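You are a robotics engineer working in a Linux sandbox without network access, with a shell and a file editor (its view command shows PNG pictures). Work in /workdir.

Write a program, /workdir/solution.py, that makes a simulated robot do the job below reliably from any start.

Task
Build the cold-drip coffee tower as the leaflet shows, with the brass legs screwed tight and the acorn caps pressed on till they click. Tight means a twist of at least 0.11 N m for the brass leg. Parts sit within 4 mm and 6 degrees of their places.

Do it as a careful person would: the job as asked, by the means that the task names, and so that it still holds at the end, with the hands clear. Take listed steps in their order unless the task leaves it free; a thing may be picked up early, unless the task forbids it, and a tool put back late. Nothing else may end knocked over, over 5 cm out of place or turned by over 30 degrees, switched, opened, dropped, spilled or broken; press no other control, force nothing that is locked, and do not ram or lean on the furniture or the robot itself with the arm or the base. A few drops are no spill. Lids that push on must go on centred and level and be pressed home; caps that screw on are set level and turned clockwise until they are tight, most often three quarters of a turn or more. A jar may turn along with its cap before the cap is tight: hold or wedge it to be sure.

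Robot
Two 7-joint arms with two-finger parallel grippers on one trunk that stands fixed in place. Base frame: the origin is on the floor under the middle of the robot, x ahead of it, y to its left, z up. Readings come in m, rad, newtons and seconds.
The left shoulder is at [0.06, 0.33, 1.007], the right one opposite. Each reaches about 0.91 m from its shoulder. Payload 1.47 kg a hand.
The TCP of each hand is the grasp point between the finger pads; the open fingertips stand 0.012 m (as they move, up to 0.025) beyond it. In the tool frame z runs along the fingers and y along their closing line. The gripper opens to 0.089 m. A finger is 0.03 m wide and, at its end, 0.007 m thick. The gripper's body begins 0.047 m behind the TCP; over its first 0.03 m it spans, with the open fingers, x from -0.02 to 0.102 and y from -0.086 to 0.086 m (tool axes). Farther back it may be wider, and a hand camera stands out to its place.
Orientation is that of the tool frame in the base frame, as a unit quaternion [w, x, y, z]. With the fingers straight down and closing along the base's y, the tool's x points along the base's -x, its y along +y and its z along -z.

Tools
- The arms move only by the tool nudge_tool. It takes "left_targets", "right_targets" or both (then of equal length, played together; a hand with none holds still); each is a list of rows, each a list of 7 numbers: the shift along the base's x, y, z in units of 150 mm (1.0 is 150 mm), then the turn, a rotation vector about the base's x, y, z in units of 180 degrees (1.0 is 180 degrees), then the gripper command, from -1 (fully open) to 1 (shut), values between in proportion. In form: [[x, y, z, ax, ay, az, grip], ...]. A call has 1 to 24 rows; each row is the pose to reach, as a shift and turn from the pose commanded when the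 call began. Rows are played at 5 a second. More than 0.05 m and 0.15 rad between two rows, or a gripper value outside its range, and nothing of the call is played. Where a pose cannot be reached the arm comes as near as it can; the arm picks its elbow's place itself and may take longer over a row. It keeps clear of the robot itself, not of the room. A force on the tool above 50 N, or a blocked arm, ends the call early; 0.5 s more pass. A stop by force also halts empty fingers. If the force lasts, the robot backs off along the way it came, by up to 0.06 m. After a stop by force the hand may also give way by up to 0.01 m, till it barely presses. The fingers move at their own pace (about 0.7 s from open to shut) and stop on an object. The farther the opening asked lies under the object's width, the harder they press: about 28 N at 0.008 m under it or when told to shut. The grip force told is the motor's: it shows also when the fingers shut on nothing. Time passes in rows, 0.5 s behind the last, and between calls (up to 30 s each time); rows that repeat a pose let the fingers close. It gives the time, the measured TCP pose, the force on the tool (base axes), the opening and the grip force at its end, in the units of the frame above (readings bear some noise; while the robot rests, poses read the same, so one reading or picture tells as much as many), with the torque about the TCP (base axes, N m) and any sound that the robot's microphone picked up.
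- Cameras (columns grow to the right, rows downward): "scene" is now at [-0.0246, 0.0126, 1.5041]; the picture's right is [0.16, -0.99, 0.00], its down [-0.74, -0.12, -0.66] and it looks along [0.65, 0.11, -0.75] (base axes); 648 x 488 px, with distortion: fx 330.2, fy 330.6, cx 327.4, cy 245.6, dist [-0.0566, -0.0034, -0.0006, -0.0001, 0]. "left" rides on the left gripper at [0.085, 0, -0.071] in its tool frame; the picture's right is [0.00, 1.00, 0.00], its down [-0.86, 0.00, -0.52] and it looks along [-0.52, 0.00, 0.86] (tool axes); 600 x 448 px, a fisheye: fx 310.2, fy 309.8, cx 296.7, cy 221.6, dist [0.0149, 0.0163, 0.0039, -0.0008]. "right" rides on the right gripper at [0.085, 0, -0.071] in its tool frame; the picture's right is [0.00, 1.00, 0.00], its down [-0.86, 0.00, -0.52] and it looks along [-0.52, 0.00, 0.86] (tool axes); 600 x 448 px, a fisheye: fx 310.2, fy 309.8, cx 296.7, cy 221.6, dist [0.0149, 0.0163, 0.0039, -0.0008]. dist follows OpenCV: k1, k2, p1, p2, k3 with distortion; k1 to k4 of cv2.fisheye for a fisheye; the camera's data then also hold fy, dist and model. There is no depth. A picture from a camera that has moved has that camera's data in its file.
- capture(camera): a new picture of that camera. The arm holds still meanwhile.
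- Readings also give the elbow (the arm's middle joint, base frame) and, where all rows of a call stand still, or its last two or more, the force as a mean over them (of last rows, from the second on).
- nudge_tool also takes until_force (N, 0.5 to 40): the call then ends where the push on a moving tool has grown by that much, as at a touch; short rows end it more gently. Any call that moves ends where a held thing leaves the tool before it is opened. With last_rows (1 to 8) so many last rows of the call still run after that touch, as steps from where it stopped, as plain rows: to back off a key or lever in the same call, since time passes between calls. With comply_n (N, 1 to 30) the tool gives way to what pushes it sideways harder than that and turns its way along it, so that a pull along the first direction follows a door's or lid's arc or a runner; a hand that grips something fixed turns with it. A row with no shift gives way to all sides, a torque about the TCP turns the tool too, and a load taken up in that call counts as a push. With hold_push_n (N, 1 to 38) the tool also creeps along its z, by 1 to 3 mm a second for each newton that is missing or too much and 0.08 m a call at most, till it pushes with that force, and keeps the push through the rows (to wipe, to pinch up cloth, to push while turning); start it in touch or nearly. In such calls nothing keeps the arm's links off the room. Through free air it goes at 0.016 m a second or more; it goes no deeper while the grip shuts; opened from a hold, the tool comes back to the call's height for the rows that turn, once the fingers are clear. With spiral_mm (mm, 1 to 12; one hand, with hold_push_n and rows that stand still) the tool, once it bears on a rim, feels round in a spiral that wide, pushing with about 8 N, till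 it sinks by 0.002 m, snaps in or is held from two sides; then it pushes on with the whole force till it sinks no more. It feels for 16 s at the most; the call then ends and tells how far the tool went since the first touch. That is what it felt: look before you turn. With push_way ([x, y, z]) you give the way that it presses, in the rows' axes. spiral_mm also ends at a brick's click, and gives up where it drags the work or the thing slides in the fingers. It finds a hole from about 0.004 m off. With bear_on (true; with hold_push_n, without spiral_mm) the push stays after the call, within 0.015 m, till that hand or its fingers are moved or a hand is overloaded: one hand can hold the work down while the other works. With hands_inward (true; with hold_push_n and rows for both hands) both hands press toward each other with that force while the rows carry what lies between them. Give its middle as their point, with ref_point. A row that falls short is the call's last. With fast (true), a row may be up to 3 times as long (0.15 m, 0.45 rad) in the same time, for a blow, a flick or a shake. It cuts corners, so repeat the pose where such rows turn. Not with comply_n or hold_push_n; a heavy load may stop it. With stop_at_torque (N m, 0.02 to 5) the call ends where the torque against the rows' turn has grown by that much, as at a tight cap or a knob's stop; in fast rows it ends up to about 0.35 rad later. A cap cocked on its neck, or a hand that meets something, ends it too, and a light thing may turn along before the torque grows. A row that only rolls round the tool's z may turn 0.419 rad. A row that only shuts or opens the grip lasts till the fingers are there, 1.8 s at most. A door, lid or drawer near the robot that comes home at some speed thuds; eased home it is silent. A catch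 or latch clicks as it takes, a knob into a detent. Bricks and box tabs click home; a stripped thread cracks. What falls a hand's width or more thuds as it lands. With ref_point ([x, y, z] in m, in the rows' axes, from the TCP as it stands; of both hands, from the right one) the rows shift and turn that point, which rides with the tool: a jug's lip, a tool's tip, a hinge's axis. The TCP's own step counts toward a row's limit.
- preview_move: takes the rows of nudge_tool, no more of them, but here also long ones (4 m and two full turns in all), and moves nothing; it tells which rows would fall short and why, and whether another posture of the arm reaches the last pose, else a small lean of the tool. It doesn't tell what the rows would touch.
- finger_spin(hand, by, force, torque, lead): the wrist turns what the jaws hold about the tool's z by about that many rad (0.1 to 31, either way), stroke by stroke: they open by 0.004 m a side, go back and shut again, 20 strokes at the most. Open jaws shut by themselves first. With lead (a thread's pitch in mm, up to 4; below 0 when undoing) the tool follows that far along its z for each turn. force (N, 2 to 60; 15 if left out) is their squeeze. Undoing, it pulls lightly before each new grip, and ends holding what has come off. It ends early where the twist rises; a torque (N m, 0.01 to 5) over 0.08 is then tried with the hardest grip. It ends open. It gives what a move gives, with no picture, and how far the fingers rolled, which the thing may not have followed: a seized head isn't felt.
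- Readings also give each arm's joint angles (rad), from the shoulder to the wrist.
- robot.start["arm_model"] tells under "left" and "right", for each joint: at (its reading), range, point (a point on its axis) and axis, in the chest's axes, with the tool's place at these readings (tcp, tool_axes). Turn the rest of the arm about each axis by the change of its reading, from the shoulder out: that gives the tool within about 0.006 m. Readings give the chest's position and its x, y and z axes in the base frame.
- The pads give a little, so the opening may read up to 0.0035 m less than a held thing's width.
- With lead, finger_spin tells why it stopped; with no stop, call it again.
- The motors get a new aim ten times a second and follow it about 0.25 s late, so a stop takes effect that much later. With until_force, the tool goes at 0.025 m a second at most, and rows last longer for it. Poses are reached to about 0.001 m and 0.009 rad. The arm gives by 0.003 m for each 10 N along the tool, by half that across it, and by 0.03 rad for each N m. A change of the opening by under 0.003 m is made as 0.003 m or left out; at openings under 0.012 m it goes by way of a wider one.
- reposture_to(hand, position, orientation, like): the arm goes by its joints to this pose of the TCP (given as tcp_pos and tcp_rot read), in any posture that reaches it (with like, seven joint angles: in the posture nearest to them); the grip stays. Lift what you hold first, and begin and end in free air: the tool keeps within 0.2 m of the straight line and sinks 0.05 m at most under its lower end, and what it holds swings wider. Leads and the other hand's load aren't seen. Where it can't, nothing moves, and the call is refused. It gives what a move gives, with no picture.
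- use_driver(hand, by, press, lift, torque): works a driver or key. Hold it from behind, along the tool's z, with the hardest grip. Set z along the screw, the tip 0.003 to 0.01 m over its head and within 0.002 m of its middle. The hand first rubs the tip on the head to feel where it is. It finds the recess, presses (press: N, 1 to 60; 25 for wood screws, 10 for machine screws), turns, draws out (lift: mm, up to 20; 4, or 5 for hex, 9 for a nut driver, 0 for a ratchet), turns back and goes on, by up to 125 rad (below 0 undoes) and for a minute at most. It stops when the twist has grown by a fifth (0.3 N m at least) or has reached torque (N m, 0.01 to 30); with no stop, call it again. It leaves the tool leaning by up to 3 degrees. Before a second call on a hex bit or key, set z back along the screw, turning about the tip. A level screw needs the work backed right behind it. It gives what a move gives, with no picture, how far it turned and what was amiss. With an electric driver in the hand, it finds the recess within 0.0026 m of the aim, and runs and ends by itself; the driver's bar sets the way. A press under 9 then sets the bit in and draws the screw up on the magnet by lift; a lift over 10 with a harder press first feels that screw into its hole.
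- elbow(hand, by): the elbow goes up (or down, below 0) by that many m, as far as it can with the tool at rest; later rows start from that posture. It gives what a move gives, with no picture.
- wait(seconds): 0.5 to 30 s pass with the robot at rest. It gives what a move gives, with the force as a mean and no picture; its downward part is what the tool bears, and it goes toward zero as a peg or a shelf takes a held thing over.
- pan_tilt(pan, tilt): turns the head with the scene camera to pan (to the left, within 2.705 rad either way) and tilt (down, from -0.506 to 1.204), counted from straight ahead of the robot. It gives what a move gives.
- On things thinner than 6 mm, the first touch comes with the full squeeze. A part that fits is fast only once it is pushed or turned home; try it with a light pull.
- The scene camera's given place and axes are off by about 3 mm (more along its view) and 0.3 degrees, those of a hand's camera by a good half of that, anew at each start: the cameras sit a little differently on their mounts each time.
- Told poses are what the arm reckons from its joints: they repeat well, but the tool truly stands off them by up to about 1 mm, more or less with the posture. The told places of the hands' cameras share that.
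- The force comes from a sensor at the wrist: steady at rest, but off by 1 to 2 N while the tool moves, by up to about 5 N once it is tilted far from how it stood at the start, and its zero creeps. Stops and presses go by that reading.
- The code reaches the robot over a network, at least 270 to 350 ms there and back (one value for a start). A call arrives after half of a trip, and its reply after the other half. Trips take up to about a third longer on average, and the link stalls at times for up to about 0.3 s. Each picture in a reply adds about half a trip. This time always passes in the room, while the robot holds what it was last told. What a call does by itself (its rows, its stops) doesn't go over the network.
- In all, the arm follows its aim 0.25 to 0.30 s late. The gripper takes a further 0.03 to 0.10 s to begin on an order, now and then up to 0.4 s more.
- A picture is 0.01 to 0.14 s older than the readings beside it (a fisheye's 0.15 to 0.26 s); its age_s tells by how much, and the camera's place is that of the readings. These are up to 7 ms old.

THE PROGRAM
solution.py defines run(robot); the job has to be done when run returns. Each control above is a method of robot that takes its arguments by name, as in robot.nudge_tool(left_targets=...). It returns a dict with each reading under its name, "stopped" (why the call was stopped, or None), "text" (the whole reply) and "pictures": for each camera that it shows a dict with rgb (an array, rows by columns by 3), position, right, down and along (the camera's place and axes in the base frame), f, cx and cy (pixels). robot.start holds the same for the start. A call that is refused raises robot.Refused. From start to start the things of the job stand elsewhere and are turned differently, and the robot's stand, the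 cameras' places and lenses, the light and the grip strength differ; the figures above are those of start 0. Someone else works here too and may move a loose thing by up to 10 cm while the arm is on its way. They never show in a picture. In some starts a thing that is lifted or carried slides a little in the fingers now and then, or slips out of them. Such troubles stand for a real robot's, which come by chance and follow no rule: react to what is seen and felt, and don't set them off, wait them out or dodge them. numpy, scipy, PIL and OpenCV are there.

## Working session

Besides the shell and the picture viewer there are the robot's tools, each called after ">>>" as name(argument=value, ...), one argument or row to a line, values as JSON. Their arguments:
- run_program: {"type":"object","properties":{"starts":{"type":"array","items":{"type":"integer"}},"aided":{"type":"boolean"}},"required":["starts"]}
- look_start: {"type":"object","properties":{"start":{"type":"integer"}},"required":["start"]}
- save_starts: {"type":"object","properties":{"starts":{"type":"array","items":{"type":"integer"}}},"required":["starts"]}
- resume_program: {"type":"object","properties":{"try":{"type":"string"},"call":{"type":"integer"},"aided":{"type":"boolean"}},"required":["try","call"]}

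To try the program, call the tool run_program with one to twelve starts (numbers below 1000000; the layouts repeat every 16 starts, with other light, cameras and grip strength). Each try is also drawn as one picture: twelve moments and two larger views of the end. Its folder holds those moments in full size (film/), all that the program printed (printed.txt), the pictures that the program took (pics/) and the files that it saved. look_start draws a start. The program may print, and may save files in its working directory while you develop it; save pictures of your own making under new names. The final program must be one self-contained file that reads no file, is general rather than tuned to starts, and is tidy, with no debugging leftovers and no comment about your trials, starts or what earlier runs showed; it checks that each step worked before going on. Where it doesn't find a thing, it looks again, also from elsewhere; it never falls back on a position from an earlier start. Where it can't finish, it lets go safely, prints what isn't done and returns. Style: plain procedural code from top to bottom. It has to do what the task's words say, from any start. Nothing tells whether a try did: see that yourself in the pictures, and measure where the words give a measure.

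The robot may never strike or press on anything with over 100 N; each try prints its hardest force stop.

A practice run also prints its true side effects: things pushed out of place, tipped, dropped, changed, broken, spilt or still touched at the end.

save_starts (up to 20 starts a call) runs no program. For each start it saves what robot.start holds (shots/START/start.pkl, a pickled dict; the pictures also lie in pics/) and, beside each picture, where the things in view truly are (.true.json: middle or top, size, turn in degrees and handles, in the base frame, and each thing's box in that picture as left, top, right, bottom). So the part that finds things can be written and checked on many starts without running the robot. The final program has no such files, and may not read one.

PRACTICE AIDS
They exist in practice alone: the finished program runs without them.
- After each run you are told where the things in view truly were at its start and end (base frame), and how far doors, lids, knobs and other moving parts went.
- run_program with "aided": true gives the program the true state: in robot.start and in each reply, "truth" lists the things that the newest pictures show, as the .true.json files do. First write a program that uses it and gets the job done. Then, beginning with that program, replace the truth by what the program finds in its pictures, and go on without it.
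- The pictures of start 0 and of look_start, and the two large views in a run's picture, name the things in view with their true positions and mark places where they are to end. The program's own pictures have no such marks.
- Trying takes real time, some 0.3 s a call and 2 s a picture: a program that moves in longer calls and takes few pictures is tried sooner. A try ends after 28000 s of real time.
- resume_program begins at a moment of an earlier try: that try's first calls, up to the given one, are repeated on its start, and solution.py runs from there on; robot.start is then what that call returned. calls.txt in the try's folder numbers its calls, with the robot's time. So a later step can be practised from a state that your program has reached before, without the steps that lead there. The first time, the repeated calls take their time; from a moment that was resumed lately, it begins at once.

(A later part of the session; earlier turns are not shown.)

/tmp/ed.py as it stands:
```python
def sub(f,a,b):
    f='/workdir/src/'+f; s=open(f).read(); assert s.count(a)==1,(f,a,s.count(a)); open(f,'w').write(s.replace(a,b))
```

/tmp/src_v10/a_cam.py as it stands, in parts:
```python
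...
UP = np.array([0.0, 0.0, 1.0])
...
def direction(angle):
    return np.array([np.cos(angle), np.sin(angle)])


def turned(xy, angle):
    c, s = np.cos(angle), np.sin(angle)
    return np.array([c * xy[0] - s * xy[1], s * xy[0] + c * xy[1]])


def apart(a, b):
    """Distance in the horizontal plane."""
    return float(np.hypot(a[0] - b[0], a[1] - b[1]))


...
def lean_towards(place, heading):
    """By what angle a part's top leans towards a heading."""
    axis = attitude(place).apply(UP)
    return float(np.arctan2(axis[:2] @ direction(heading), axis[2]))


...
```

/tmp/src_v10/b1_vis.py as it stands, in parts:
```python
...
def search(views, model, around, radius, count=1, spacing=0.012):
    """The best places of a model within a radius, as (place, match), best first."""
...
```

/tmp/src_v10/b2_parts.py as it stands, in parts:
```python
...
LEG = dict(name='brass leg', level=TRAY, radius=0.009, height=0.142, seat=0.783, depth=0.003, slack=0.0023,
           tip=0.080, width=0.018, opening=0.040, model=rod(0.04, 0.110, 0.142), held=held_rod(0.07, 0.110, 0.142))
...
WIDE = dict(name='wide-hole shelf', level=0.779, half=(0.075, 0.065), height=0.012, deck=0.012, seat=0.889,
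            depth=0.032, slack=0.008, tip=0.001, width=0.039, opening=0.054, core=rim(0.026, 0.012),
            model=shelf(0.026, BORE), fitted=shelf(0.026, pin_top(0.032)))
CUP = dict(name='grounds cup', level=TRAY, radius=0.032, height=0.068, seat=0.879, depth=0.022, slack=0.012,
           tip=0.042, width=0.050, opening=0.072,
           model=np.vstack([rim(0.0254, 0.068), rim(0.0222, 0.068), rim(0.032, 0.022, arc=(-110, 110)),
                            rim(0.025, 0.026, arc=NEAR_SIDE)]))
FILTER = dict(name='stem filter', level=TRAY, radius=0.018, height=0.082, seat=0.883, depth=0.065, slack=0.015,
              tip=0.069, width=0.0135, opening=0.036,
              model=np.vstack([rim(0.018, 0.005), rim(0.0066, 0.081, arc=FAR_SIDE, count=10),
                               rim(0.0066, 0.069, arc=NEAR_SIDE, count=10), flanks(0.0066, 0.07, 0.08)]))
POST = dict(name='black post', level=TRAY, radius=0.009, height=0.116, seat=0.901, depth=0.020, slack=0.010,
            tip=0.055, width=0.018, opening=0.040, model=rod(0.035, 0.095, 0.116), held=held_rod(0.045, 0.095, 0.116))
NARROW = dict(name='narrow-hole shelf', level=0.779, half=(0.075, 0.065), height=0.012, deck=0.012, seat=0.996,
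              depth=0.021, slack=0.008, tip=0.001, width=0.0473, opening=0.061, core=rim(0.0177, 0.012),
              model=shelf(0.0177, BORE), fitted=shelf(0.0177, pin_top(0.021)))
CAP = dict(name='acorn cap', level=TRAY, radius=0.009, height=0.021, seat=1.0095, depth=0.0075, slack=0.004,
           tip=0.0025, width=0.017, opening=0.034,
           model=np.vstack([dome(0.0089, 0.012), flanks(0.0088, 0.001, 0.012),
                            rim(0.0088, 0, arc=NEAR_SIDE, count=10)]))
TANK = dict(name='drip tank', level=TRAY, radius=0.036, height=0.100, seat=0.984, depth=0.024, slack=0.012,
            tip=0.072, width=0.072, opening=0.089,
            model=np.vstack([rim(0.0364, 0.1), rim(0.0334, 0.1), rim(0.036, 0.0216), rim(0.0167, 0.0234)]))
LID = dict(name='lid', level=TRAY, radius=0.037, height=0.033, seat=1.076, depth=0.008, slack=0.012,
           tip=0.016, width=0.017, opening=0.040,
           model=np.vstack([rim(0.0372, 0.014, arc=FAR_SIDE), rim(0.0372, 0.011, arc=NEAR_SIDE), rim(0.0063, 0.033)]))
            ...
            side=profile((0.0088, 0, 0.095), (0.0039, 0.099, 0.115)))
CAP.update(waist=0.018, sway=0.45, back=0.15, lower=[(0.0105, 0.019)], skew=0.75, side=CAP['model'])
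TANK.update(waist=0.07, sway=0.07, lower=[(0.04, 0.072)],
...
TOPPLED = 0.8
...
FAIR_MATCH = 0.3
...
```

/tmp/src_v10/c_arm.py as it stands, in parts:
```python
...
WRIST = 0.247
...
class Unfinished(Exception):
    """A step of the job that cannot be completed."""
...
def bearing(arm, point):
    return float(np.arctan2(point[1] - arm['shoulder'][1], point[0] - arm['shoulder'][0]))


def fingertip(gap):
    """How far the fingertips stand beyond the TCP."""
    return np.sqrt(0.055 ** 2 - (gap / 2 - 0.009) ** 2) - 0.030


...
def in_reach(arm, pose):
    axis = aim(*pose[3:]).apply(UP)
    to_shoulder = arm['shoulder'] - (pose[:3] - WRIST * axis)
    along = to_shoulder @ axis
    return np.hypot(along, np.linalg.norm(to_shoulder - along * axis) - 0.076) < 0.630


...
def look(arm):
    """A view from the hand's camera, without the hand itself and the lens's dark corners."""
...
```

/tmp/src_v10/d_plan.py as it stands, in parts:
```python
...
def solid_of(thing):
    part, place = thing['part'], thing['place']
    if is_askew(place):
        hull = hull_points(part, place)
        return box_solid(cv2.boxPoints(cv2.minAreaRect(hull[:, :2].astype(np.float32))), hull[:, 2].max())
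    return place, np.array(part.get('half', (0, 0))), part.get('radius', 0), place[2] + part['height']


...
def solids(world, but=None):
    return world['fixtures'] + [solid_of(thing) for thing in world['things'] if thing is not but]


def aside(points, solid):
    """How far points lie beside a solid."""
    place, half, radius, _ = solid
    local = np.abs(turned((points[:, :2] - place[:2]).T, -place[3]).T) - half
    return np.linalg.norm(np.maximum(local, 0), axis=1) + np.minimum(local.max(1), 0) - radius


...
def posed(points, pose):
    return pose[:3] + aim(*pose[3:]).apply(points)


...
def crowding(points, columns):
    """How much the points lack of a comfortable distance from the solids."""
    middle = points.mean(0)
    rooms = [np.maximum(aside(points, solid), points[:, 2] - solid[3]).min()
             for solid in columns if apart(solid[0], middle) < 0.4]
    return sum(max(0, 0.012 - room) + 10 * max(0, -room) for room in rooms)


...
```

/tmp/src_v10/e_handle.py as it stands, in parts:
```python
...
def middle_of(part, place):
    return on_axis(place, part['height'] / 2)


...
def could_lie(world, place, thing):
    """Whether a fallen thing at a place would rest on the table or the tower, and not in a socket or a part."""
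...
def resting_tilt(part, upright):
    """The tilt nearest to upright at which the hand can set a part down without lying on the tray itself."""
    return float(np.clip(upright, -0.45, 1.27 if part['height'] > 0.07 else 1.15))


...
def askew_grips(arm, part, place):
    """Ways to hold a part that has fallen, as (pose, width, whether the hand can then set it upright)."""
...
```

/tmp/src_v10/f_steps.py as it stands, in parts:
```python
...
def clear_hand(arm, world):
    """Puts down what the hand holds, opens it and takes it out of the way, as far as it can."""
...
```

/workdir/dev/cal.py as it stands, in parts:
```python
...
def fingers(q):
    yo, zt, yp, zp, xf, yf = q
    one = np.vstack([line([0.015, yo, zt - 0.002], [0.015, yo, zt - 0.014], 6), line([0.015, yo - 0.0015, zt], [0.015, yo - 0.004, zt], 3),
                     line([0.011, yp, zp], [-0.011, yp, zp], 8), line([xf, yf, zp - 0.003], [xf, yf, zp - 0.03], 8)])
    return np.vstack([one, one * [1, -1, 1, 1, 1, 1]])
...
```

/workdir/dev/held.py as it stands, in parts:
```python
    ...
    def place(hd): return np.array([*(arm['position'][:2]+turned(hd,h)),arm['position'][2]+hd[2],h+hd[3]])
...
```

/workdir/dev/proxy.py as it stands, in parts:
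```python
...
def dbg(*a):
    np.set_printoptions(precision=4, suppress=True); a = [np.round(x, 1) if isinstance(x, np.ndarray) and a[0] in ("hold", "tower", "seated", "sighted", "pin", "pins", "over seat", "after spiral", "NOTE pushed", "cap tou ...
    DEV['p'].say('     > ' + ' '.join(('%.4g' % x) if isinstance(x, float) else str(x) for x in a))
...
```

View /workdir/v/a.png

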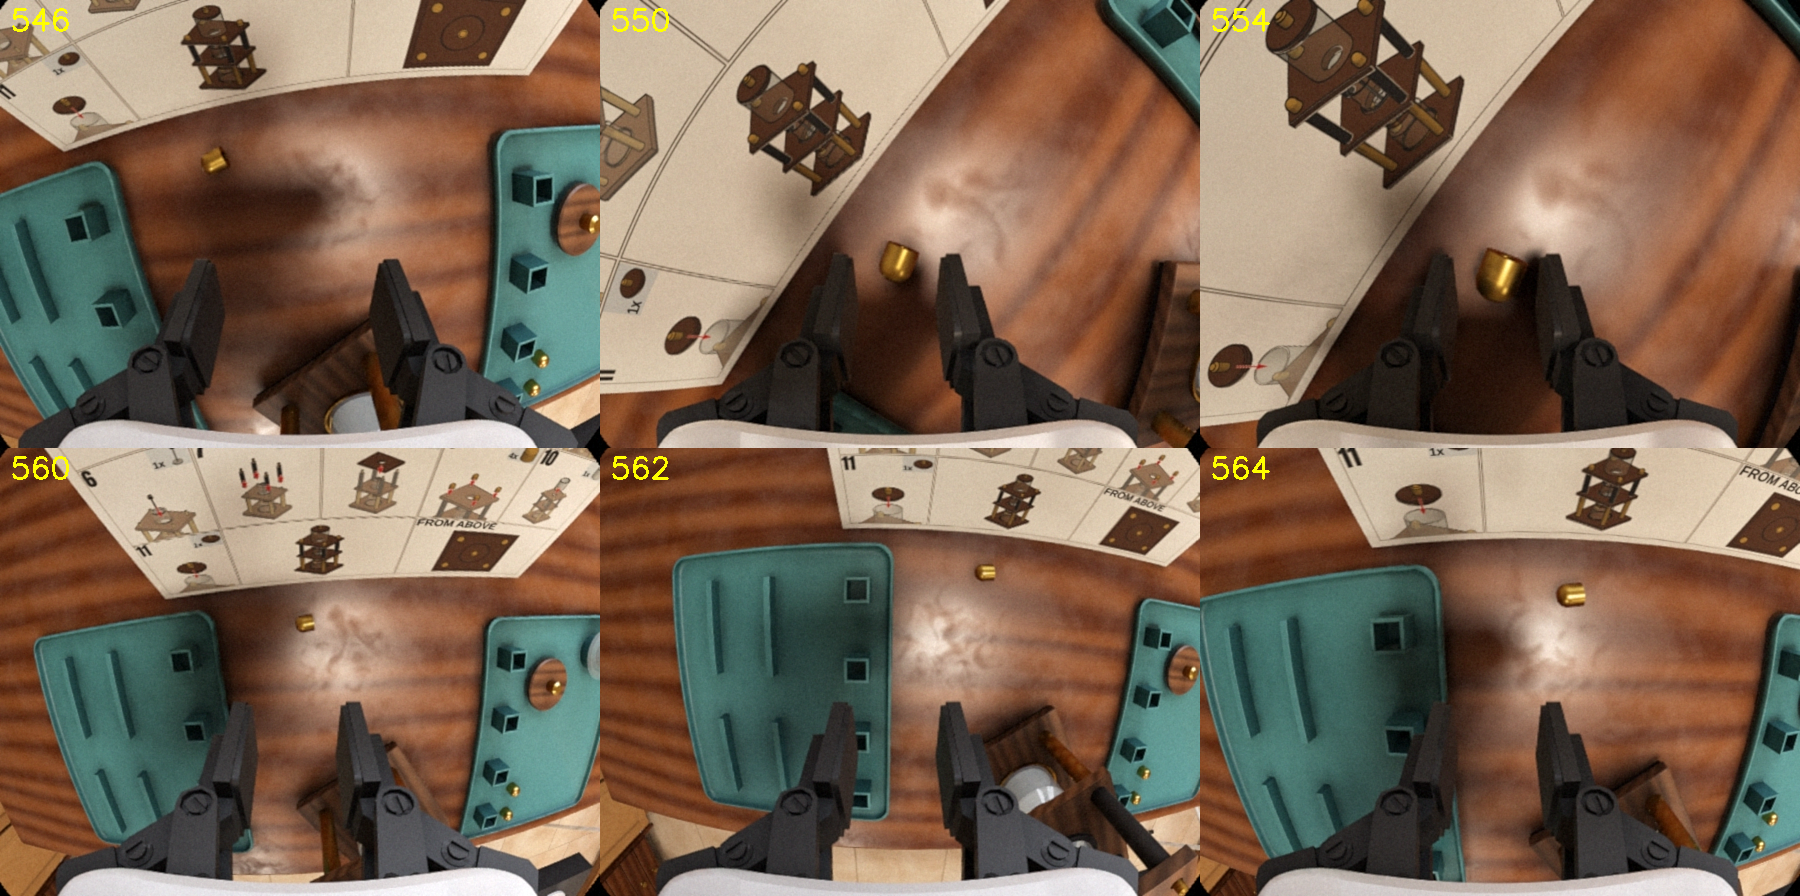

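```bash
cd /workdir && python3 - <<'E'
import glob,re
for f in sorted(glob.glob('/workdir/runs/04[0-6]_*/log.txt')+glob.glob('/workdir/runs/03[7-9]_*/log.txt')):
    L=open(f).read().split('\n')
    for i,l in enumerate(L):
        if 'NOTE askew [(' in l:
            l=l.replace('np.float64(','')
            g=re.search(r'\[\(+(-?[\d.]+)',l)
            if not g: continue
            cost=g.group(1)
            pose=re.search(r', \[([^\]]*)\]',l)
            seg=[]
            for m in L[i+1:i+22]:
                if 'NOTE askew' in m or 'hunt' in m or '=====' in m: break
                seg.append(m)
            sg=[re.sub(r'\s+',' ',m[m.index('sighted')+8:])[:100] for m in seg if 'sighted' in m]
            gaps=[x.group(1) for x in (re.search(r' gap([\d.]+)',m) for m in seg) if x]
            touch=any('TOUCH' in m for m in seg[:6]); lean=any('leant' in m for m in seg)
            print(f.split('/')[-2][:3]+f.split('/')[-2][9:],cost,'T' if touch else '-', 'LEANT' if lean else '', pose.group(1).split(',')[-1] if pose else '', sg[-1:], ' '.join(gaps[4:8]))
E
```

```text
04164 0.001 -   0.141 ['wide-hole shelf [-0.1 -0.1 0.1 -0.9 -1.9 -3.2] 0.8867 TRUE-est -1.0 -0.3 -0.9 tilt 10 est 10'] 54.0 39.6 39.6 39.6
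04164 0.16 T   -0.3 ['stem filter [ -1. 1.2 -0.9 0. -40.9 -6.1] 0.6607 TRUE-est -0.9 -1.2 0.6 tilt 98 est 96'] 27.2 27.2
04164 0.201 T   -0.3 ['stem filter [ -1.2 0.7 -0.1 0. -35.2 -4. ] 0.6605 TRUE-est -0.6 -0.9 0.2 tilt 98 est 96'] 27.2 27.2
04164 0.212 T   0.7 ['stem filter [-1.1 0.2 0.8 0. 1.1 8. ] 0.6555 TRUE-est -1.0 -0.7 0.4 tilt 98 est 98'] 27.2 27.2
04164 0.241 T   -0.3 ['stem filter [ -0.5 1.1 -0.7 0. -31.3 1.5] 0.6348 TRUE-est -1.1 -1.4 0.2 tilt 98 est 96'] 27.6 27.2
04164 0.251 T   0.7 ['stem filter [-1.3 0.3 0.8 0. 1.4 8.9] 0.6705 TRUE-est -1.0 -0.6 0.8 tilt 98 est 98'] 27.2 27.6
04164 0.254 T   0.0 ['stem filter [ -0.5 0.2 -0.9 0. -10.4 4.8] 0.593 TRUE-est -1.2 -0.6 1.7 tilt 98 est 97'] 27.2 27.6
04164 0.253 T   0.0 ['stem filter [ -0.8 1.7 -1.9 0. -37.3 -2.8] 0.6537 TRUE-est -0.7 -1.9 1.6 tilt 98 est 96'] 27.2 27.2
04164 0.254 T   0.25 ['stem filter [-1. 0.3 0.1 0. 1.5 9.9] 0.6167 TRUE-est -1.2 -0.8 0.9 tilt 98 est 98'] 27.2 27.2
04164 0.281 T   -0.3 ['stem filter [-1. -0.5 -0.1 0. 1.6 1. ] 0.6837 TRUE-est -0.9 0.1 1.5 tilt 98 est 98'] 27.2 27.2
04164 0.292 T   0.25 ['stem filter [-1.1 0.5 -0.5 0. -3.6 7. ] 0.6416 TRUE-est -1.1 -1.0 1.4 tilt 98 est 98'] 27.2 27.2
04164 0.29 T   0.7 ['stem filter [-1.2 0.5 0.5 0. 0.2 8.2] 0.6053 TRUE-est -1.0 -0.8 1.0 tilt 98 est 98'] 42.3 42.3
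04164 0.106 -   0.5 ['acorn cap [0.1 0.1 0. 0. ] 0.7284 '] 31.2 17.2 17.2 17.2
04165 0.003 -   0.127 ['wide-hole shelf [-0.1 0.1 0.1 -0.1 -1.2 0.1] 0.8695 TRUE-est 0.3 0.2 -0.5 tilt 8 est 8'] 54.0 38.8 38.8 38.8
04165 0.127 T   0.7 ['grounds cup [-0.2 -0.1 0.3 0. 4.4 3. ] 0.7617 TRUE-est -1.1 0.1 -1.0 tilt 80 est 81'] 64.0 64.0
04165 0.143 T   -0.45 ['grounds cup [-1.4 0.4 0.2 0. -6.9 12.1] 0.4849 TRUE-est 0.0 -0.5 -1.0 tilt 80 est 81'] 64.0 64.0 64.0 64.0
04165 0.167 T   0.7 ['grounds cup [-0.1 0.4 0.1 0. 6.4 -1.8] 0.7717 TRUE-est -1.2 0.1 -0.4 tilt 80 est 81'] 64.0 64.0
04165 0.183 T   -0.15 ['grounds cup [-0.6 0.1 0. 0. -0.5 8.3] 0.7357 TRUE-est -0.9 -0.0 -0.5 tilt 80 est 80'] 64.0 64.0 64.0 64.0
04165 0.18 T   -0.45 ['grounds cup [-1.2 0.5 -0.2 0. 2.1 9.9] 0.4492 TRUE-est -0.1 -0.7 -0.9 tilt 80 est 80'] 64.0 64.0 64.0 64.0
04165 0.207 T   0.7 ['grounds cup [ 0.1 0.2 0.6 0. 7.1 -3.3] 0.7601 TRUE-est -1.3 0.3 -0.8 tilt 80 est 81'] 64.0 64.0
04165 0.218 T   0.0 ['grounds cup [-0.6 -0.1 -0.7 0. 5.5 17.9] 0.7368 TRUE-est -0.8 0.2 -0.6 tilt 80 est 80'] 64.0 64.0
04165 0.219 T   -0.15 ['grounds cup [-0.8 0.2 0.1 0. 2.5 6.6] 0.7116 TRUE-est -0.3 -0.2 -0.9 tilt 80 est 81'] 64.0 64.0 64.0 64.0
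04165 0.223 T   -0.45 ['grounds cup [-1.3 0.5 0. 0. 0.3 14.7] 0.4603 TRUE-est -0.2 -0.4 -0.8 tilt 80 est 80'] 64.0 64.0 64.0 64.0
04165 0.246 T   0.7 ['grounds cup [-0.1 0.1 -0.6 0. 3.4 -3.7] 0.7814 TRUE-est -1.1 0.1 -0.2 tilt 80 est 81'] 64.0 64.0
04165 0.254 T   0.0 ['grounds cup [-0.4 -0.6 -0.7 0. 7.2 14.2] 0.761 TRUE-est -0.8 0.3 -0.4 tilt 80 est 80'] 79.2 79.2
04165 0.041 -   -0.15 ['acorn cap [-0. 0. 0. 0.] 0.02317 '] 30.4 30.4 30.4
04165 0.024 -   -0.15 ['acorn cap [-0.2 0.2 0. 0. ] 0.731 '] 30.4 30.4 18.0 18.0
04165 0.11 T   0.0 ['acorn cap [-1.3 0.3 0. 0. ] 0.9128 '] 30.8 30.8 31.2 30.8
04165 0.13 -   0.5 ['acorn cap [-0.1 0.3 0. 0. ] 0.8577 '] 30.8 16.8 16.8 16.8
04165 0.29 -   0.0 ['acorn cap [-8.3 0.4 0. 0. ] 0.2229 '] 
04165 0.26 -   -0.15 ['acorn cap [ 0.5 0.1 0.7 0. -2.2 -3. ] 0.3062 '] 30.8 25.6 31.2 31.2
04165 0.202 T   0.5 ['acorn cap [-0.1 0.3 0.1 0. 1.6 -2.3] 0.2214 '] 31.2 31.2
04165 0.311 -   -0.15 ['acorn cap [-0.1 -0.4 -0.4 0. 1.7 3.7] 0.2541 '] 31.2 25.6 31.2 31.2
04165 0.189 -   -0.15 ['acorn cap [ 0.2 -0.1 0.2 0. -0.1 -0.9] 0.1788 '] 31.2 31.2 31.2
04165 0.199 -   0.25 ['acorn cap [ 1.6 -0.1 -0.8 0. -9. 11.1] 0.1615 '] 
04165 0.301 -   -0.15 ['acorn cap [-0.1 0. -0.1 0. -1.4 0.5] 0.2722 '] 31.2 25.6 31.2 31.2
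04165 0.178 -   0.0 ['acorn cap [-0. -0.1 -0.4 0. 3.1 1.5] 0.1237 '] 31.2 31.2 31.2
04165 0.176 -   0.5 ['acorn cap [-0.2 -0.3 -0.4 0. -1.2 15. ] 0.5282 '] 31.2 25.6 30.4 30.4
04165 0.167 -   0.5 ['acorn cap [-0.4 0.1 -1. 0. 3.5 13.9] 0.5072 '] 30.4 25.6 31.2 31.2
04165 0.224 -   0.5 ['acorn cap [ 0.3 -0.4 1.1 0. -7.7 6.7] 0.5489 '] 31.2 25.6 31.2 31.2
04165 0.27 -   0.5 ['acorn cap [ 0.4 0.1 1.6 0. -2.2 -1.1] 0.5164 '] 31.2 25.6 31.2 31.2
04165 0.082 -   -0.3 ['lid [ 1.2 -1. -1.4 0. 13.1 11.3] 0.7239 TRUE-est -2.2 0.7 2.2 tilt 148 est 149'] 87.6 87.6 87.6
04165 0.132 -   0.7 ['lid [ 0.1 0.3 2.1 0. -14.1 5.5] 0.6985 TRUE-est -0.3 -0.1 0.0 tilt 148 est 148'] 87.6 87.6 87.6 72.8
04166 0.099 -   -0.45 ['brass leg [-0.1 0.4 0.2 0. -0.5 0.7] 0.6905 TRUE-est -0.0 -0.4 -0.9 tilt 90 est 90'] 31.6 31.6 17.2 17.2
04167 0.042 -   -0.45 ['carafe [-0. -0.5 0.1 0. -2.3 0.4] 0.4662 TRUE-est -0.4 1.7 -1.6 tilt 90 est 90'] 66.5 66.5 51.7 51.7
04167 0.234 T   0.7 ['stem filter [ -1.1 -0.9 -0.7 0. 21.9 -10.8] 0.518 TRUE-est -0.1 -1.0 -1.5 tilt 116 est 118'] 27.5 27.5 27.5
04167 0.289 T   0.7 ['stem filter [-1.2 -0.7 -0.2 0. 42.5 1.5] 0.6179 TRUE-est -1.0 0.0 1.7 tilt 116 est 116'] 27.5 27.5
04167 0.327 T   0.7 ['stem filter [ -1.1 -0.7 -0.8 0. 35.1 -16.2] 0.5865 TRUE-est -0.9 -0.3 1.6 tilt 116 est 117'] 27.5 27.5
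04167 0.368 T   0.7 ['stem filter [-0.9 -0.4 -0.5 0. 34.6 -4.9] 0.6026 TRUE-est -0.9 -0.1 1.9 tilt 116 est 116'] 27.5 27.5
04167 0.39 T   0.7 ['stem filter [ -0.1 -1.6 -0.5 0. 0.2 -24.8] 0.6047 TRUE-est -0.6 -0.3 -0.6 tilt 116 est 117'] 27.5 27.5
04167 0.428 T   0.7 ['stem filter [ -0.1 -1.6 -0.3 0. 6.4 -32.2] 0.6229 TRUE-est -0.5 -0.2 0.0 tilt 116 est 117'] 27.5 27.5
04167 0.023 -   0.7 ['stem filter [-0. -0.2 0.1 0. -4.3 -5.7] 0.2889 TRUE-est 63.0 111.5 -4.7 tilt 116 est 49'] 27.5 0.0 28.1 28.1
04167 0.472 T   0.7 ['stem filter [ -0.5 -1.4 -0.5 0. 23. -12.7] 0.5965 TRUE-est -0.8 -0.1 -1.0 tilt 116 est 117'] 28.1 28.1
04167 0.525 -   0.7 [] 
04167 0.032 -   0.7 ['black post [ 0.1 -0.5 1.8 0. -15. -2.9] 0.6948 TRUE-est 0.3 -2.0 3.1 tilt 63 est 61'] 32.5 26.4 32.0 32.0
04167 0.038 -   -0.45 ['black post [-0. -0.2 0.2 0. 0. 2.1] 0.3358 TRUE-est -0.4 -0.2 -1.0 tilt 63 est 63'] 32.0 17.7 17.7 17.7
04167 0.02 -   0.0 ['acorn cap [-0.1 -0.1 0. 0. ] 0.7265 '] 30.8 30.8 18.0 18.0
04167 0.037 -   -0.45 ['drip tank [-0.1 0.6 -0.5 0. -0.7 0.1] 0.2776 TRUE-est 0.2 2.2 -0.7 tilt 90 est 91'] 86.0 70.0 70.0 70.0
04168 0.119 -   0.0 ['brass leg [ 0.1 0. 0.7 0. 1. -3. ] 0.7455 TRUE-est 0.1 0.4 -0.8 tilt 90 est 89'] 32.0 17.3 17.3 17.3
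04168 0.203 T   -0.3 ['brass leg [ 0. -0.9 -0.5 0. -15.2 -5.7] 0.7497 TRUE-est 0.1 0.6 0.2 tilt 84 est 84'] 31.6 31.6
04168 0.238 -   -0.3 ['brass leg [ 0.1 -1.3 -0.1 0. -12.2 -3. ] 0.714 TRUE-est -0.3 2.3 -0.7 tilt 84 est 83'] 31.6 17.7 17.7 17.7
04168 0.131 -   -0.15 ['brass leg [ 0.6 -0.1 1.2 0. 16.6 -20.5] 0.4586 TRUE-est -0.3 -2.0 -3.7 tilt 96 est 98'] 31.6 17.7 17.7 17.7
04168 0.105 -   -0.45 ['brass leg [-0.3 1.1 0.6 0. 1.2 7.7] 0.7607 TRUE-est -0.5 -1.5 -0.8 tilt 84 est 84'] 31.6 17.3 17.3 17.3
04168 0.07 -   -0.15 ['acorn cap [-1.1 -0.2 0. 0. ] 0.5666 '] 31.3 31.3 31.3 31.3
04168 0.115 T   -0.15 ['acorn cap [-1.1 -0.8 0. 0. ] 0.6386 '] 31.3 31.3 31.3
04168 0.116 -   -0.15 ['acorn cap [-1.2 -1.4 0. 0. ] 0.5546 '] 31.3 31.3 31.3 31.3
04168 0.144 T   -0.15 ['acorn cap [ 2.2 -0.5 0. 0. ] 0.4276 '] 31.3 31.3 31.3
04168 0.155 -   -0.15 ['acorn cap [-1.5 -0.4 0. 0. ] 0.574 '] 31.3 31.3 31.3 31.3
04168 0.187 T   -0.15 ['acorn cap [-1.1 -0.6 0. 0. ] 0.6582 '] 31.3 31.3 31.3
04168 0.19 -   -0.15 ['acorn cap [-0.4 -0.2 0. 0. ] 0.6431 '] 31.3 31.3 31.3 31.3
04168 0.221 T   -0.15 ['acorn cap [0.7 0.1 0. 0. ] 0.6795 '] 31.3 31.3 31.3
04168 0.233 -   -0.15 ['acorn cap [-0.7 -0.6 0. 0. ] 0.6145 '] 31.3 31.3 31.3 31.3
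04168 0.234 -   -0.15 ['acorn cap [-0.6 -0.4 0. 0. ] 0.615 '] 31.3 31.3 31.3 31.3
04168 0.26 -   -0.15 ['acorn cap [-0.6 -0.6 0. 0. ] 0.5858 '] 31.3 31.3 45.9 45.9
04168 0.039 -   -0.45 ['drip tank [-1.5 -1. 0.5 0. 1.4 11. ] 0.2431 TRUE-est 1.4 1.2 -1.2 tilt 90 est 90'] 86.0 86.0 86.0 71.1
04169 0.002 -   -0.128 ['wide-hole shelf [-0.1 -0.2 0. 1.5 5.1 -1.2] 0.894 TRUE-est -0.7 0.2 -0.2 tilt 8 est 8'] 54.0 38.9 0.0 53.2
04169 0.002 -   -0.127 ['wide-hole shelf [ 0. -0.4 -0.1 3. 2.1 -5.7] 0.891 TRUE-est -0.5 0.1 -0.2 tilt 8 est 8'] 53.2 53.2 38.9 38.9
04169 0.029 -   0.25 ['drip tank [-0.6 -0. 0.1 0. 1.9 6.3] 0.7453 TRUE-est 0.3 -0.1 0.3 tilt 39 est 39'] 86.0 72.0 72.0 72.0
04170 0.104 -   -0.3 ['grounds cup [ 0.1 0.1 -0.2 0. 3.7 -1.4] 0.3616 TRUE-est -0.7 -0.8 -0.1 tilt 61 est 61'] 64.4 49.6 49.6 49.6
04170 0.29 T   -0.15 ['acorn cap [-0.6 1. 0. 0. ] 0.6997 '] 30.8 30.8 30.8
04170 0.306 -   0.5 ['acorn cap [0. 0.2 0. 0. ] 0.8192 '] 30.8 16.8 16.8 16.8
04170 0.144 -   -0.15 ['acorn cap [ 2.6 -6.4 0. 0. ] 0.08637 '] 
04170 0.122 T   0.0 ['acorn cap [-0.7 0.7 -0.7 0. 1.8 -2.9] 0.734 '] 30.8 30.8
04170 0.15 T   0.0 ['acorn cap [-0.7 0.3 -1.6 0. 2.9 3.8] 0.7763 '] 30.8 30.8
04170 0.134 T   0.7 ['acorn cap [-0.5 0.1 -0.2 0. 1.6 9.7] 0.6489 '] 30.8 30.8 30.8 30.8
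04170 0.184 T   -0.15 ['acorn cap [-1. 0.1 -2.1 0. -1.2 -0.5] 0.8109 '] 30.8 30.8
04170 0.219 T   0.0 ['acorn cap [-0.5 -0.1 -1.2 0. -1.2 0.3] 0.7294 '] 30.8 30.8
04170 0.254 T   0.0 ['acorn cap [-0.5 0.6 -1.6 0. -0.5 4.6] 0.7599 '] 30.8 30.8
04170 0.275 T   0.25 ['acorn cap [ 0.3 0.6 -1.3 0. 3.9 4. ] 0.7516 '] 30.8 30.8
04170 0.312 T   0.0 ['acorn cap [-0.7 0.4 -1.2 0. 0.6 0.5] 0.77 '] 30.8 30.8
04170 0.31 T   0.25 ['acorn cap [ 0.3 -0.1 -1.2 0. 1.1 9.2] 0.7891 '] 30.8 30.8
04170 0.348 T   0.0 ['acorn cap [-1.1 0.3 -1. 0. 1.8 -0.8] 0.7676 '] 30.8 30.8
04170 0.358 T   0.25 ['acorn cap [-0. 0.8 -1.2 0. -2.8 3.9] 0.7686 '] 46.0 46.0
04170 0.077 -   -0.15 ['acorn cap [ 0.1 -0.1 0. 0. ] 0.8175 '] 30.8 30.4 30.4 17.6
04171 0.038 -   -0.45 ['carafe [-1.9 1.4 -1.3 0. 6.4 44.6] 0.4821 TRUE-est 1.7 0.7 -0.6 tilt 90 est 89'] 65.9 65.9 51.7 51.7
04171 0.03 T   0.0 ['acorn cap [ 0.8 -0.1 0. 0. ] 0.6942 '] 30.9 30.9
04171 0.035 T   0.0 ['acorn cap [-2.4 0.3 0. 0. ] 0.8143 '] 30.9 30.9 30.9 30.9
04171 0.037 T   0.0 ['acorn cap [-0.2 -1. 0. 0. ] 0.6865 '] 30.9 30.9
04171 0.041 T   0.0 ['acorn cap [-1.5 0.6 0. 0. ] 0.8434 '] 30.9 30.9 30.9 30.9
04171 0.043 T   0.25 ['acorn cap [-0.4 0.1 0. 0. ] 0.7219 '] 30.9 30.9
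04171 0.053 T   0.25 ['acorn cap [-0.1 -0.2 0. 0. ] 0.7029 '] 30.9 30.9 30.9 17.6
043109 0.015 -   0.0 ['acorn cap [ 0. -0.5 0. 0. ] 0.7113 '] 30.7 18.0 18.0 18.0
044109 0.051 T   0.25 ['acorn cap [ 0.3 -0.1 1.6 0. -13.9 -6.4] 0.3833 '] 30.7 0.0 30.7 30.7
044109 0.176 -   0.25 ['acorn cap [ 0.1 -0.8 1. 0. 2.3 5.2] 0.4323 '] 30.7 25.2 31.2 31.2
044109 0.12 -   -0.15 ['acorn cap [-0.4 0.9 -0.6 0. -2.2 -1.8] 0.1792 '] 31.2
044109 0.169 -   0.0 ['acorn cap [ 0.1 -0.1 0.3 0. 3.5 -0.1] 0.1909 '] 31.2 31.2 31.2 31.2
044109 0.03 -   0.0 ['acorn cap [-0.4 -0.1 -0.6 0. 1.2 -7.1] 0.3832 '] 31.2 31.2 0.0 30.7
044109 0.097 -   0.7 ['acorn cap [ 0.1 -0. 1.1 0. 24.4 -3.8] 0.6546 '] 30.7 26.0 30.7 30.7
044109 0.217 T   0.0 ['acorn cap [-2.5 0.3 -0.3 0. 2.3 -0.9] 0.5649 '] 30.4 30.7 30.7
044109 0.195 -   -0.15 ['acorn cap [ 1.4 0.7 -0. 0. -19.2 1. ] 0.1486 '] 30.7
044109 0.038 -   0.25 ['acorn cap [-0.2 -0.2 -0.3 0. 3. 7.3] 0.2088 '] 30.7 30.7 30.7
044109 0.094 -   0.7 ['acorn cap [ 0.2 -0.2 -0.3 0. -1.1 -37.4] 0.6281 '] 30.7 25.6 31.2 31.2
044109 0.143 -   0.25 ['acorn cap [-0. 0.1 -0.1 0. 0.3 1. ] 0.2092 '] 
044109 0.025 -   -0.3 ['lid [ 0.4 1.2 -0.2 0. 36.4 -10.9] 0.2111 TRUE-est -2.1 -0.9 1.3 tilt 0 est 8'] 
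046109 0.122 -   0.5 ['acorn cap [ -0.1 0.1 -3.7 0. -32.7 -19.2] 0.7408 '] 32.9 0.0 32.9 32.9
046109 0.475 - LEANT  0.7 ['acorn cap [-1.2 0.7 -0.1 0. 5.3 -0.5] 0.4652 TRUE-est 1.6 -0.5 -1.0 tilt 90 est 86'] 32.9 32.9 32.9
046109 0.545 -   0.5 [] 
```

```bash
cd /workdir && cat /tmp/ed.py; sed -n 30,72p src/e_handle.py; sed -n 430,500p src/e_handle.py; grep -n "def arm_points" -A10 src/d_plan.py
```

```text
def sub(f,a,b):
    f='/workdir/src/'+f; s=open(f).read(); assert s.count(a)==1,(f,a,s.count(a)); open(f,'w').write(s.replace(a,b))

def could_lie(world, place, thing):
    """Whether a fallen thing at a place would rest on the table or the tower, and not in a socket or a part."""
    part, middle = thing['part'], middle_of(thing['part'], place)
    low = hull_points(part, place)[:, 2].min()
    on_tower = any(aside(middle[None], deck)[0] < 0.005 and -0.045 < low - deck[3] < 0.03 for deck in decks(world))
    others = [solid_of(other) for other in world['things'] if other is not thing and not is_askew(other['place'])]
    inside = any(aside(middle[None], other)[0] < 0 and other[0][2] < middle[2] < other[3] + (
        0.004 if other[2] else -0.002) for other in others + [solid for solid in world['fixtures'] if solid[2]])
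    above_table = min(place[2], on_axis(place, part['height'])[2]) > TABLE - 0.005
    return above_table and (low < TRAY + 0.05 or on_tower) and not inside


def screened(world, views, thing, level):
    """The views in which to seek a thing on a level: without the tower's shelves above that, which hide it,
    and without the other legs and posts, which could be taken for it."""
    for other in world['things']:
        part, place = other['part'], other['place']
        if other is not thing and (part is LEG or part is POST):
            hull = hull_points({**part, 'radius': 0.011}, place)
        elif other['built'] and 'deck' in part and place[2] > level + 0.02:
            hull = hull_points({**part, 'half': np.add(part['half'], 0.002)}, place)
        else:
            continue
        views = [masked(view, hull) if apart(view['position'], place) < 0.35 else view for view in views]
    return views


def look_closer(arm, world, thing, place, score):
    """Searches the spot where a thing seems to have fallen from near by; a list of its place and match."""
    part, middle, tower = thing['part'], middle_of(thing['part'], place), decks(world)[0][0]
    away = np.arctan2(*(middle[:2] - tower[:2])[::-1])
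    beside = 0.06 < apart(middle, tower) < 0.2
    stands = [turned((0.03, y), away) if beside else (0, y) for y in (0.055, -0.055)]
    views = [look_from(arm, world, middle[:2] + stand - [0.06, 0], middle[2] + 0.14) for stand in stands]
    views = screened(world, views, thing, middle[2])
    found = find_askew(views, part, np.array([*middle[:2], hull_points(part, place)[:, 2].min() - 0.005]), 0.035)
    found.append(track_askew(views, part, place))
    dbg('closer', [(round(score, 2), np.round((middle_of(part, other) - middle) * 1000), round(np.degrees(np.linalg.norm(other[4:])))) for other, score in best_first(found)[:1]], TRUTH6(part, best_first(found)[0][0]))
    return [(other, max(near, score) if near > FAIR_MATCH and apart(middle_of(part, other), middle) < 0.006 else near)
            for other, near in best_first(item for item in found if could_lie(world, item[0], thing))[:1]]



def askew_grips(arm, part, place):
    """Ways to hold a part that has fallen, as (pose, width, whether the hand can then set it upright)."""
    length, across, axis = attitude(place).as_matrix().T
    if 'half' in part:
        reach, rise = (part['half'][1] - part['width'] / 2) * across, 0.002 - abs(across[2]) * part['width'] / 2
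        spots = [(place[:3] + side * reach + rise * UP, part['width'], True) for side in (1, -1)]
        headings = np.arctan2(length[1], length[0]) + np.array([0, np.pi])
    elif axis[2] > 0.995:
        spots = [(on_axis(place, part['tip']), part['width'], True)]
        headings = np.arange(16) * np.pi / 8
    else:
        holds = [(part['waist'], part['width'])] * (part is not LID or bool(axis[2] > 0)) + part.get('lower', [])
        spots = [(on_axis(place, height) - min(0.012, width / 2 - 0.002) * UP, width, height == holds[0][0])
                 for height, width in holds]
        headings = np.arctan2(axis[1], axis[0]) + np.arange(16) * np.pi / 8
    ways = []
    for tip, width, high in spots:
        for heading in bearing(arm, tip) + wrap(headings - bearing(arm, tip)):
            lean, skew = lean_towards(place, heading), abs(axis[:2] @ direction(heading + np.pi / 2))
            if 'half' not in part and skew > (0.12 if high else part.get('skew', 0.12)):
                continue
            for tilt in set(np.clip([-0.3, -0.15, 0.0, 0.25, 0.5, -lean], -part.get('back', 0.45), 0.7)):
                xy = tip[:2] - fingertip(width) * np.sin(tilt) * direction(heading)
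                stands = high and abs(resting_tilt(part, tilt + lean) - tilt - lean) < part['sway']
                if stands or abs(lean) > TOPPLED:
                    ways.append((np.array([*xy, tip[2] + tip_depth(width, tilt), heading, tilt]), width, stands))
    return ways


def rated_grips(arm, world, thing, place):
    """The ways to hold a fallen thing that are in reach, as (cost, pose, width, whether it can be set upright)."""
    columns, ways = solids(world, thing), []
    for pose, width, stands in askew_grips(arm, thing['part'], place):
        turn, upright = pose[3] - bearing(arm, pose), abs(pose[4] + lean_towards(place, pose[3]))
        if abs(turn) < 2.8 and in_reach(arm, pose + [0, 0, 0.04, 0, 0]):
            cost = crowding(arm_points(arm, hand_points(width + SNUG, turn), pose), columns)
            cost += 0.04 * failures(thing, pose) + 0.002 * abs(turn)
            cost += 0.03 * upright if stands else 0.11 + 0.02 * abs(pose[4])
            ways.append((cost, pose, width, stands))
    return sorted(ways, key=lambda way: way[0])


def needs_other_arm(arm, world, thing):
    """Whether the other arm is clearly better placed to take a thing that has strayed. Shelves and the tank
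    have their holders on one side, and only the left hand can screw at all four corners."""
    if any(thing['part'] is part for part in (WIDE, NARROW, TANK, LEG)):
        return False
    own, other = (min((way[0] for way in rated_grips(one, world, thing, thing['place'])), default=1)
                  for one in (arm, arm['other']))
    dbg('NOTE arms', own, other)
    return other < own - 0.1


def stand_up(arm, world, thing):
    """Takes a thing that has fallen or is hemmed in, and sets it down upright in the open. One that cannot be
    gripped for that is only laid somewhere handier."""
    ways = rated_grips(arm, world, thing, thing['place'])
    dbg('NOTE askew', [(round(float(way[0]), 3), np.round(way[1], 3).tolist(), *way[2:]) for way in ways[:2]])
    if not ways or ways[0][0] > 0.5:
        raise Unfinished(f"there is no room for the hand at the {thing['part']['name']}")
    _, pose, width, stands = ways[0]
    choose_grip(arm, width, min(FULL_OPENING, width + SNUG))
    if grasp(arm, world, thing, pose):
        lift(arm, thing)
        put_aside(arm, world, lying=not stands)


def seated(arm, world, thing, seat, host, corner):
    """Backs off from a thing that was let go, and looks whether it stands on its seat, which may
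    have been pushed along. A tight leg and a cap that has clicked are known to."""
61:def arm_points(arm, hand, pose):
62-    """Where the points of the hand are at a pose, and the forearm's underside, which is the steeper
63-    the more the arm is bent."""
64-    wrist = posed(-WRIST * UP, pose)
65-    rise = (arm['shoulder'][2] - wrist[2]) / 2 + min(0.2, 0.9 * (0.76 - np.linalg.norm(wrist - arm['shoulder'])))
66-    forearm = [[*turned((-back, y), bearing(arm, wrist)), rise * back / 0.42 - 0.04]
67-               for back in np.arange(0.1, 0.33, 0.025) for y in (-0.04, 0, 0.04)]
68-    return np.vstack([posed(hand, pose), wrist + forearm])
69-
70-
71-def crowding(points, columns):
```

```bash
cd /workdir && python3 - <<'E'
import sys; sys.path.insert(0,'/tmp')
from ed import sub
sub('d_plan.py','''def arm_points(arm, hand, pose):
    """Where the points of the hand are at a pose, and the forearm's underside, which is the steeper
    the more the arm is bent."""
    wrist = posed(-WRIST * UP, pose)
    rise = (arm['shoulder'][2] - wrist[2]) / 2 + min(0.2, 0.9 * (0.76 - np.linalg.norm(wrist - arm['shoulder'])))
    forearm = [[*turned((-back, y), bearing(arm, wrist)), rise * back / 0.42 - 0.04]
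               for back in np.arange(0.1, 0.33, 0.025) for y in (-0.04, 0, 0.04)]
    return np.vstack([posed(hand, pose), wrist + forearm])
''','''def forearm_points(arm, pose):
    """The forearm's underside at a pose; it is the steeper the more the arm is bent."""
    wrist = posed(-WRIST * UP, pose)
    rise = (arm['shoulder'][2] - wrist[2]) / 2 + min(0.2, 0.9 * (0.76 - np.linalg.norm(wrist - arm['shoulder'])))
    return wrist + [[*turned((-back, y), bearing(arm, wrist)), rise * back / 0.42 - 0.04]
                    for back in np.arange(0.1, 0.33, 0.025) for y in (-0.04, 0, 0.04)]


def arm_points(arm, hand, pose):
    return np.vstack([posed(hand, pose), forearm_points(arm, pose)])
''')
sub('e_handle.py','''    """The ways to hold a fallen thing that are in reach, as (cost, pose, width, whether it can be set upright)."""
    columns, ways = solids(world, thing), []
    for pose, width, stands in askew_grips(arm, thing['part'], place):
        turn, upright = pose[3] - bearing(arm, pose), abs(pose[4] + lean_towards(place, pose[3]))
        if abs(turn) < 2.8 and in_reach(arm, pose + [0, 0, 0.04, 0, 0]):
''','''    """The ways to hold a fallen thing that are in reach, as (cost, pose, width, whether it can be set upright).
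    The hand feels its way into a tight spot, but the forearm cannot, and has to stay clear."""
    columns, ways = solids(world, thing), []
    for pose, width, stands in askew_grips(arm, thing['part'], place):
        turn, upright = pose[3] - bearing(arm, pose), abs(pose[4] + lean_towards(place, pose[3]))
        forearm_clear = crowding(forearm_points(arm, pose), columns) < 0.008
        if forearm_clear and abs(turn) < 2.8 and in_reach(arm, pose + [0, 0, 0.04, 0, 0]):
''')
sub('e_handle.py','''                xy = tip[:2] - fingertip(width) * np.sin(tilt) * direction(heading)
                stands = high and abs(resting_tilt(part, tilt + lean) - tilt - lean) < part['sway']
                if stands or abs(lean) > TOPPLED:
''','''                ahead = 0.018 * tilt * (part is CAP and not high) - fingertip(width) * np.sin(tilt)
                xy = tip[:2] + ahead * direction(heading)
                stands = high and abs(resting_tilt(part, tilt + lean) - tilt - lean) < part['sway']
                if stands or (abs(lean) > TOPPLED and not (part is CAP and high)):
''')
sub('e_handle.py','''    """Ways to hold a part that has fallen, as (pose, width, whether the hand can then set it upright)."""
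''','''    """Ways to hold a part that has fallen, as (pose, width, whether the hand can then set it upright).
    A cap that is only to be fetched is taken by its barrel, with the low corners of the tilted fingers."""
''')
sub('b2_parts.py','lower=[(0.0105, 0.019)]','lower=[(0.008, 0.019)]')
sub('e_handle.py','''    if not ways or ways[0][0] > 0.5:
        raise Unfinished(f"there is no room for the hand at the {thing['part']['name']}")
''','''    if not ways or ways[0][0] > 0.35:
        thing['declined'] = thing.get('declined', 0) + 1
        if thing['declined'] > 2:
            raise Unfinished(f"there is no room for the hand at the {thing['part']['name']}")
        return
''')
sub('e_handle.py','''    gripped for that is only laid somewhere handier."""''','''    gripped for that is only laid somewhere handier; one without any grip is left for another look."""''')
sub('e_handle.py','''def screened(world, views, thing, level):''','''def would_topple(world, place, thing):
    """Whether a cap would lean at a place with nothing beside it to lean on."""
    middle = middle_of(thing['part'], place)
    propped = any(aside(middle[None], solid)[0] < 0.015 and solid[3] > middle[2] - 0.005
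                  for solid in solids(world, thing))
    return thing['part'] is CAP and 0.2 < np.linalg.norm(place[4:]) < 1.2 and not propped


def screened(world, views, thing, level):''')
sub('e_handle.py','''    return [(other, max(near, score) if near > FAIR_MATCH and apart(middle_of(part, other), middle) < 0.006 else near)
            for other, near in best_first(item for item in found if could_lie(world, item[0], thing))[:1]]
''','''    found = [item for item in found if could_lie(world, item[0], thing) and not would_topple(world, item[0], thing)]
    return [(other, max(near, score) if near > FAIR_MATCH and apart(middle_of(part, other), middle) < 0.006 else near)
            for other, near in best_first(found)[:1]]
''')
E
cat > /tmp/fitwrap.py <<'E'
_fit = fit
def fit(arm, world, thing, host, *a):
    try: _fit(arm, world, thing, host, *a)
    except Hindered: raise
    except Unfinished as p:
        if any(thing['part'] is q for q in (LEG, WIDE, POST, NARROW)): raise
        print('FAILED', p); dbg('Unfinished:', p); clear_hand(arm, world); clear_hand(arm['other'], world)
        gone = [t for t in world['things'] if t is thing or (t['part'] is FILTER and thing['part'] is CUP) or (t['part'] is LID and thing['part'] is TANK)]
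        world['fixtures'] += [solid_of(t) for t in gone]
        world['things'][:] = [t for t in world['things'] if not any(t is g for g in gone)]
E
python3 dev/build.py 043_start109 cap3 "AT={'acorn cap':[(0.16,-0.02,0.9),(0.14,-0.06,0.85),(0.10,-0.08,0.82)],'lid':[(0.13,-0.1,0.86)]}" "$(cat /tmp/at.py)" "$(cat /tmp/fitwrap.py)"
```

```text
resume at call 457
```

>>> resume_program(
  try="043_start109",
  call=457,
  aided=true,
)

```text
start 109: the program ran to its end; ended at 2437 s after 334 calls; force stops 0; side effects: none; picture: runs/047_start109/film.png
truly, at the start (base frame, m): coffee tower base middle [0.652, 0.204, 0.77], turned -148.0 degrees; wide-hole shelf middle [0.593, 0.526, 0.785], turned -90.0 degrees; narrow-hole shelf middle [0.757, 0.526, 0.785], turned -90.0 degrees; black post middle [0.525, 0.01, 0.819], turned -90.0 degrees; black post middle [0.605, 0.01, 0.819], turned -90.0 degrees; black post middle [0.685, 0.01, 0.819], turned -90.0 degrees; black post middle [0.765, 0.01, 0.819], turned -90.0 degrees; cold brew carafe middle [0.53, -0.168, 0.801], turned -90.0 degrees; grounds cup middle [0.64, -0.178, 0.795], turned -90.0 degrees; stem filter middle [0.585, -0.092, 0.802], turned -90.0 degrees; drip tank middle [0.76, -0.165, 0.811], turned -90.0 degrees; drip tank lid middle [0.723, -0.064, 0.777], turned -90.0 degrees; brass leg middle [0.555, 0.39, 0.832], turned -90.0 degrees; brass leg middle [0.635, 0.39, 0.832], turned -90.0 degrees; brass leg middle [0.715, 0.39, 0.832], turned -90.0 degrees; brass leg middle [0.795, 0.39, 0.832], turned -90.0 degrees
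truly, at the end (base frame, m): coffee tower base middle [0.562, 0.18, 0.77], turned -147.0 degrees; wide-hole shelf middle [0.561, 0.18, 0.895], turned -147.0 degrees; narrow-hole shelf middle [0.562, 0.18, 1.002], turned -148.0 degrees; black post middle [0.539, 0.108, 0.959], turned -84.0 degrees; black post middle [0.487, 0.188, 0.959], turned -71.0 degrees; black post middle [0.637, 0.171, 0.959], turned -77.0 degrees; black post middle [0.585, 0.252, 0.959], turned -67.0 degrees; cold brew carafe middle [0.562, 0.18, 0.819], turned -75.0 degrees; grounds cup middle [0.561, 0.179, 0.913], turned -58.0 degrees; stem filter middle [0.56, 0.179, 0.924], turned -68.0 degrees; drip tank middle [0.562, 0.181, 1.034], turned -58.0 degrees; drip tank lid middle [0.561, 0.181, 1.093], turned -101.0 degrees; brass leg middle [0.636, 0.17, 0.85], turned -113.0 degrees; brass leg middle [0.585, 0.251, 0.85], turned -105.0 degrees; brass leg middle [0.539, 0.108, 0.85], turned -114.0 degrees; brass leg middle [0.487, 0.189, 0.85], turned -112.0 degrees
FAILED there is no room for the hand at the acorn cap
FAILED there is no room for the hand at the acorn cap
FAILED there is no room for the hand at the acorn cap
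The tower is built.
```

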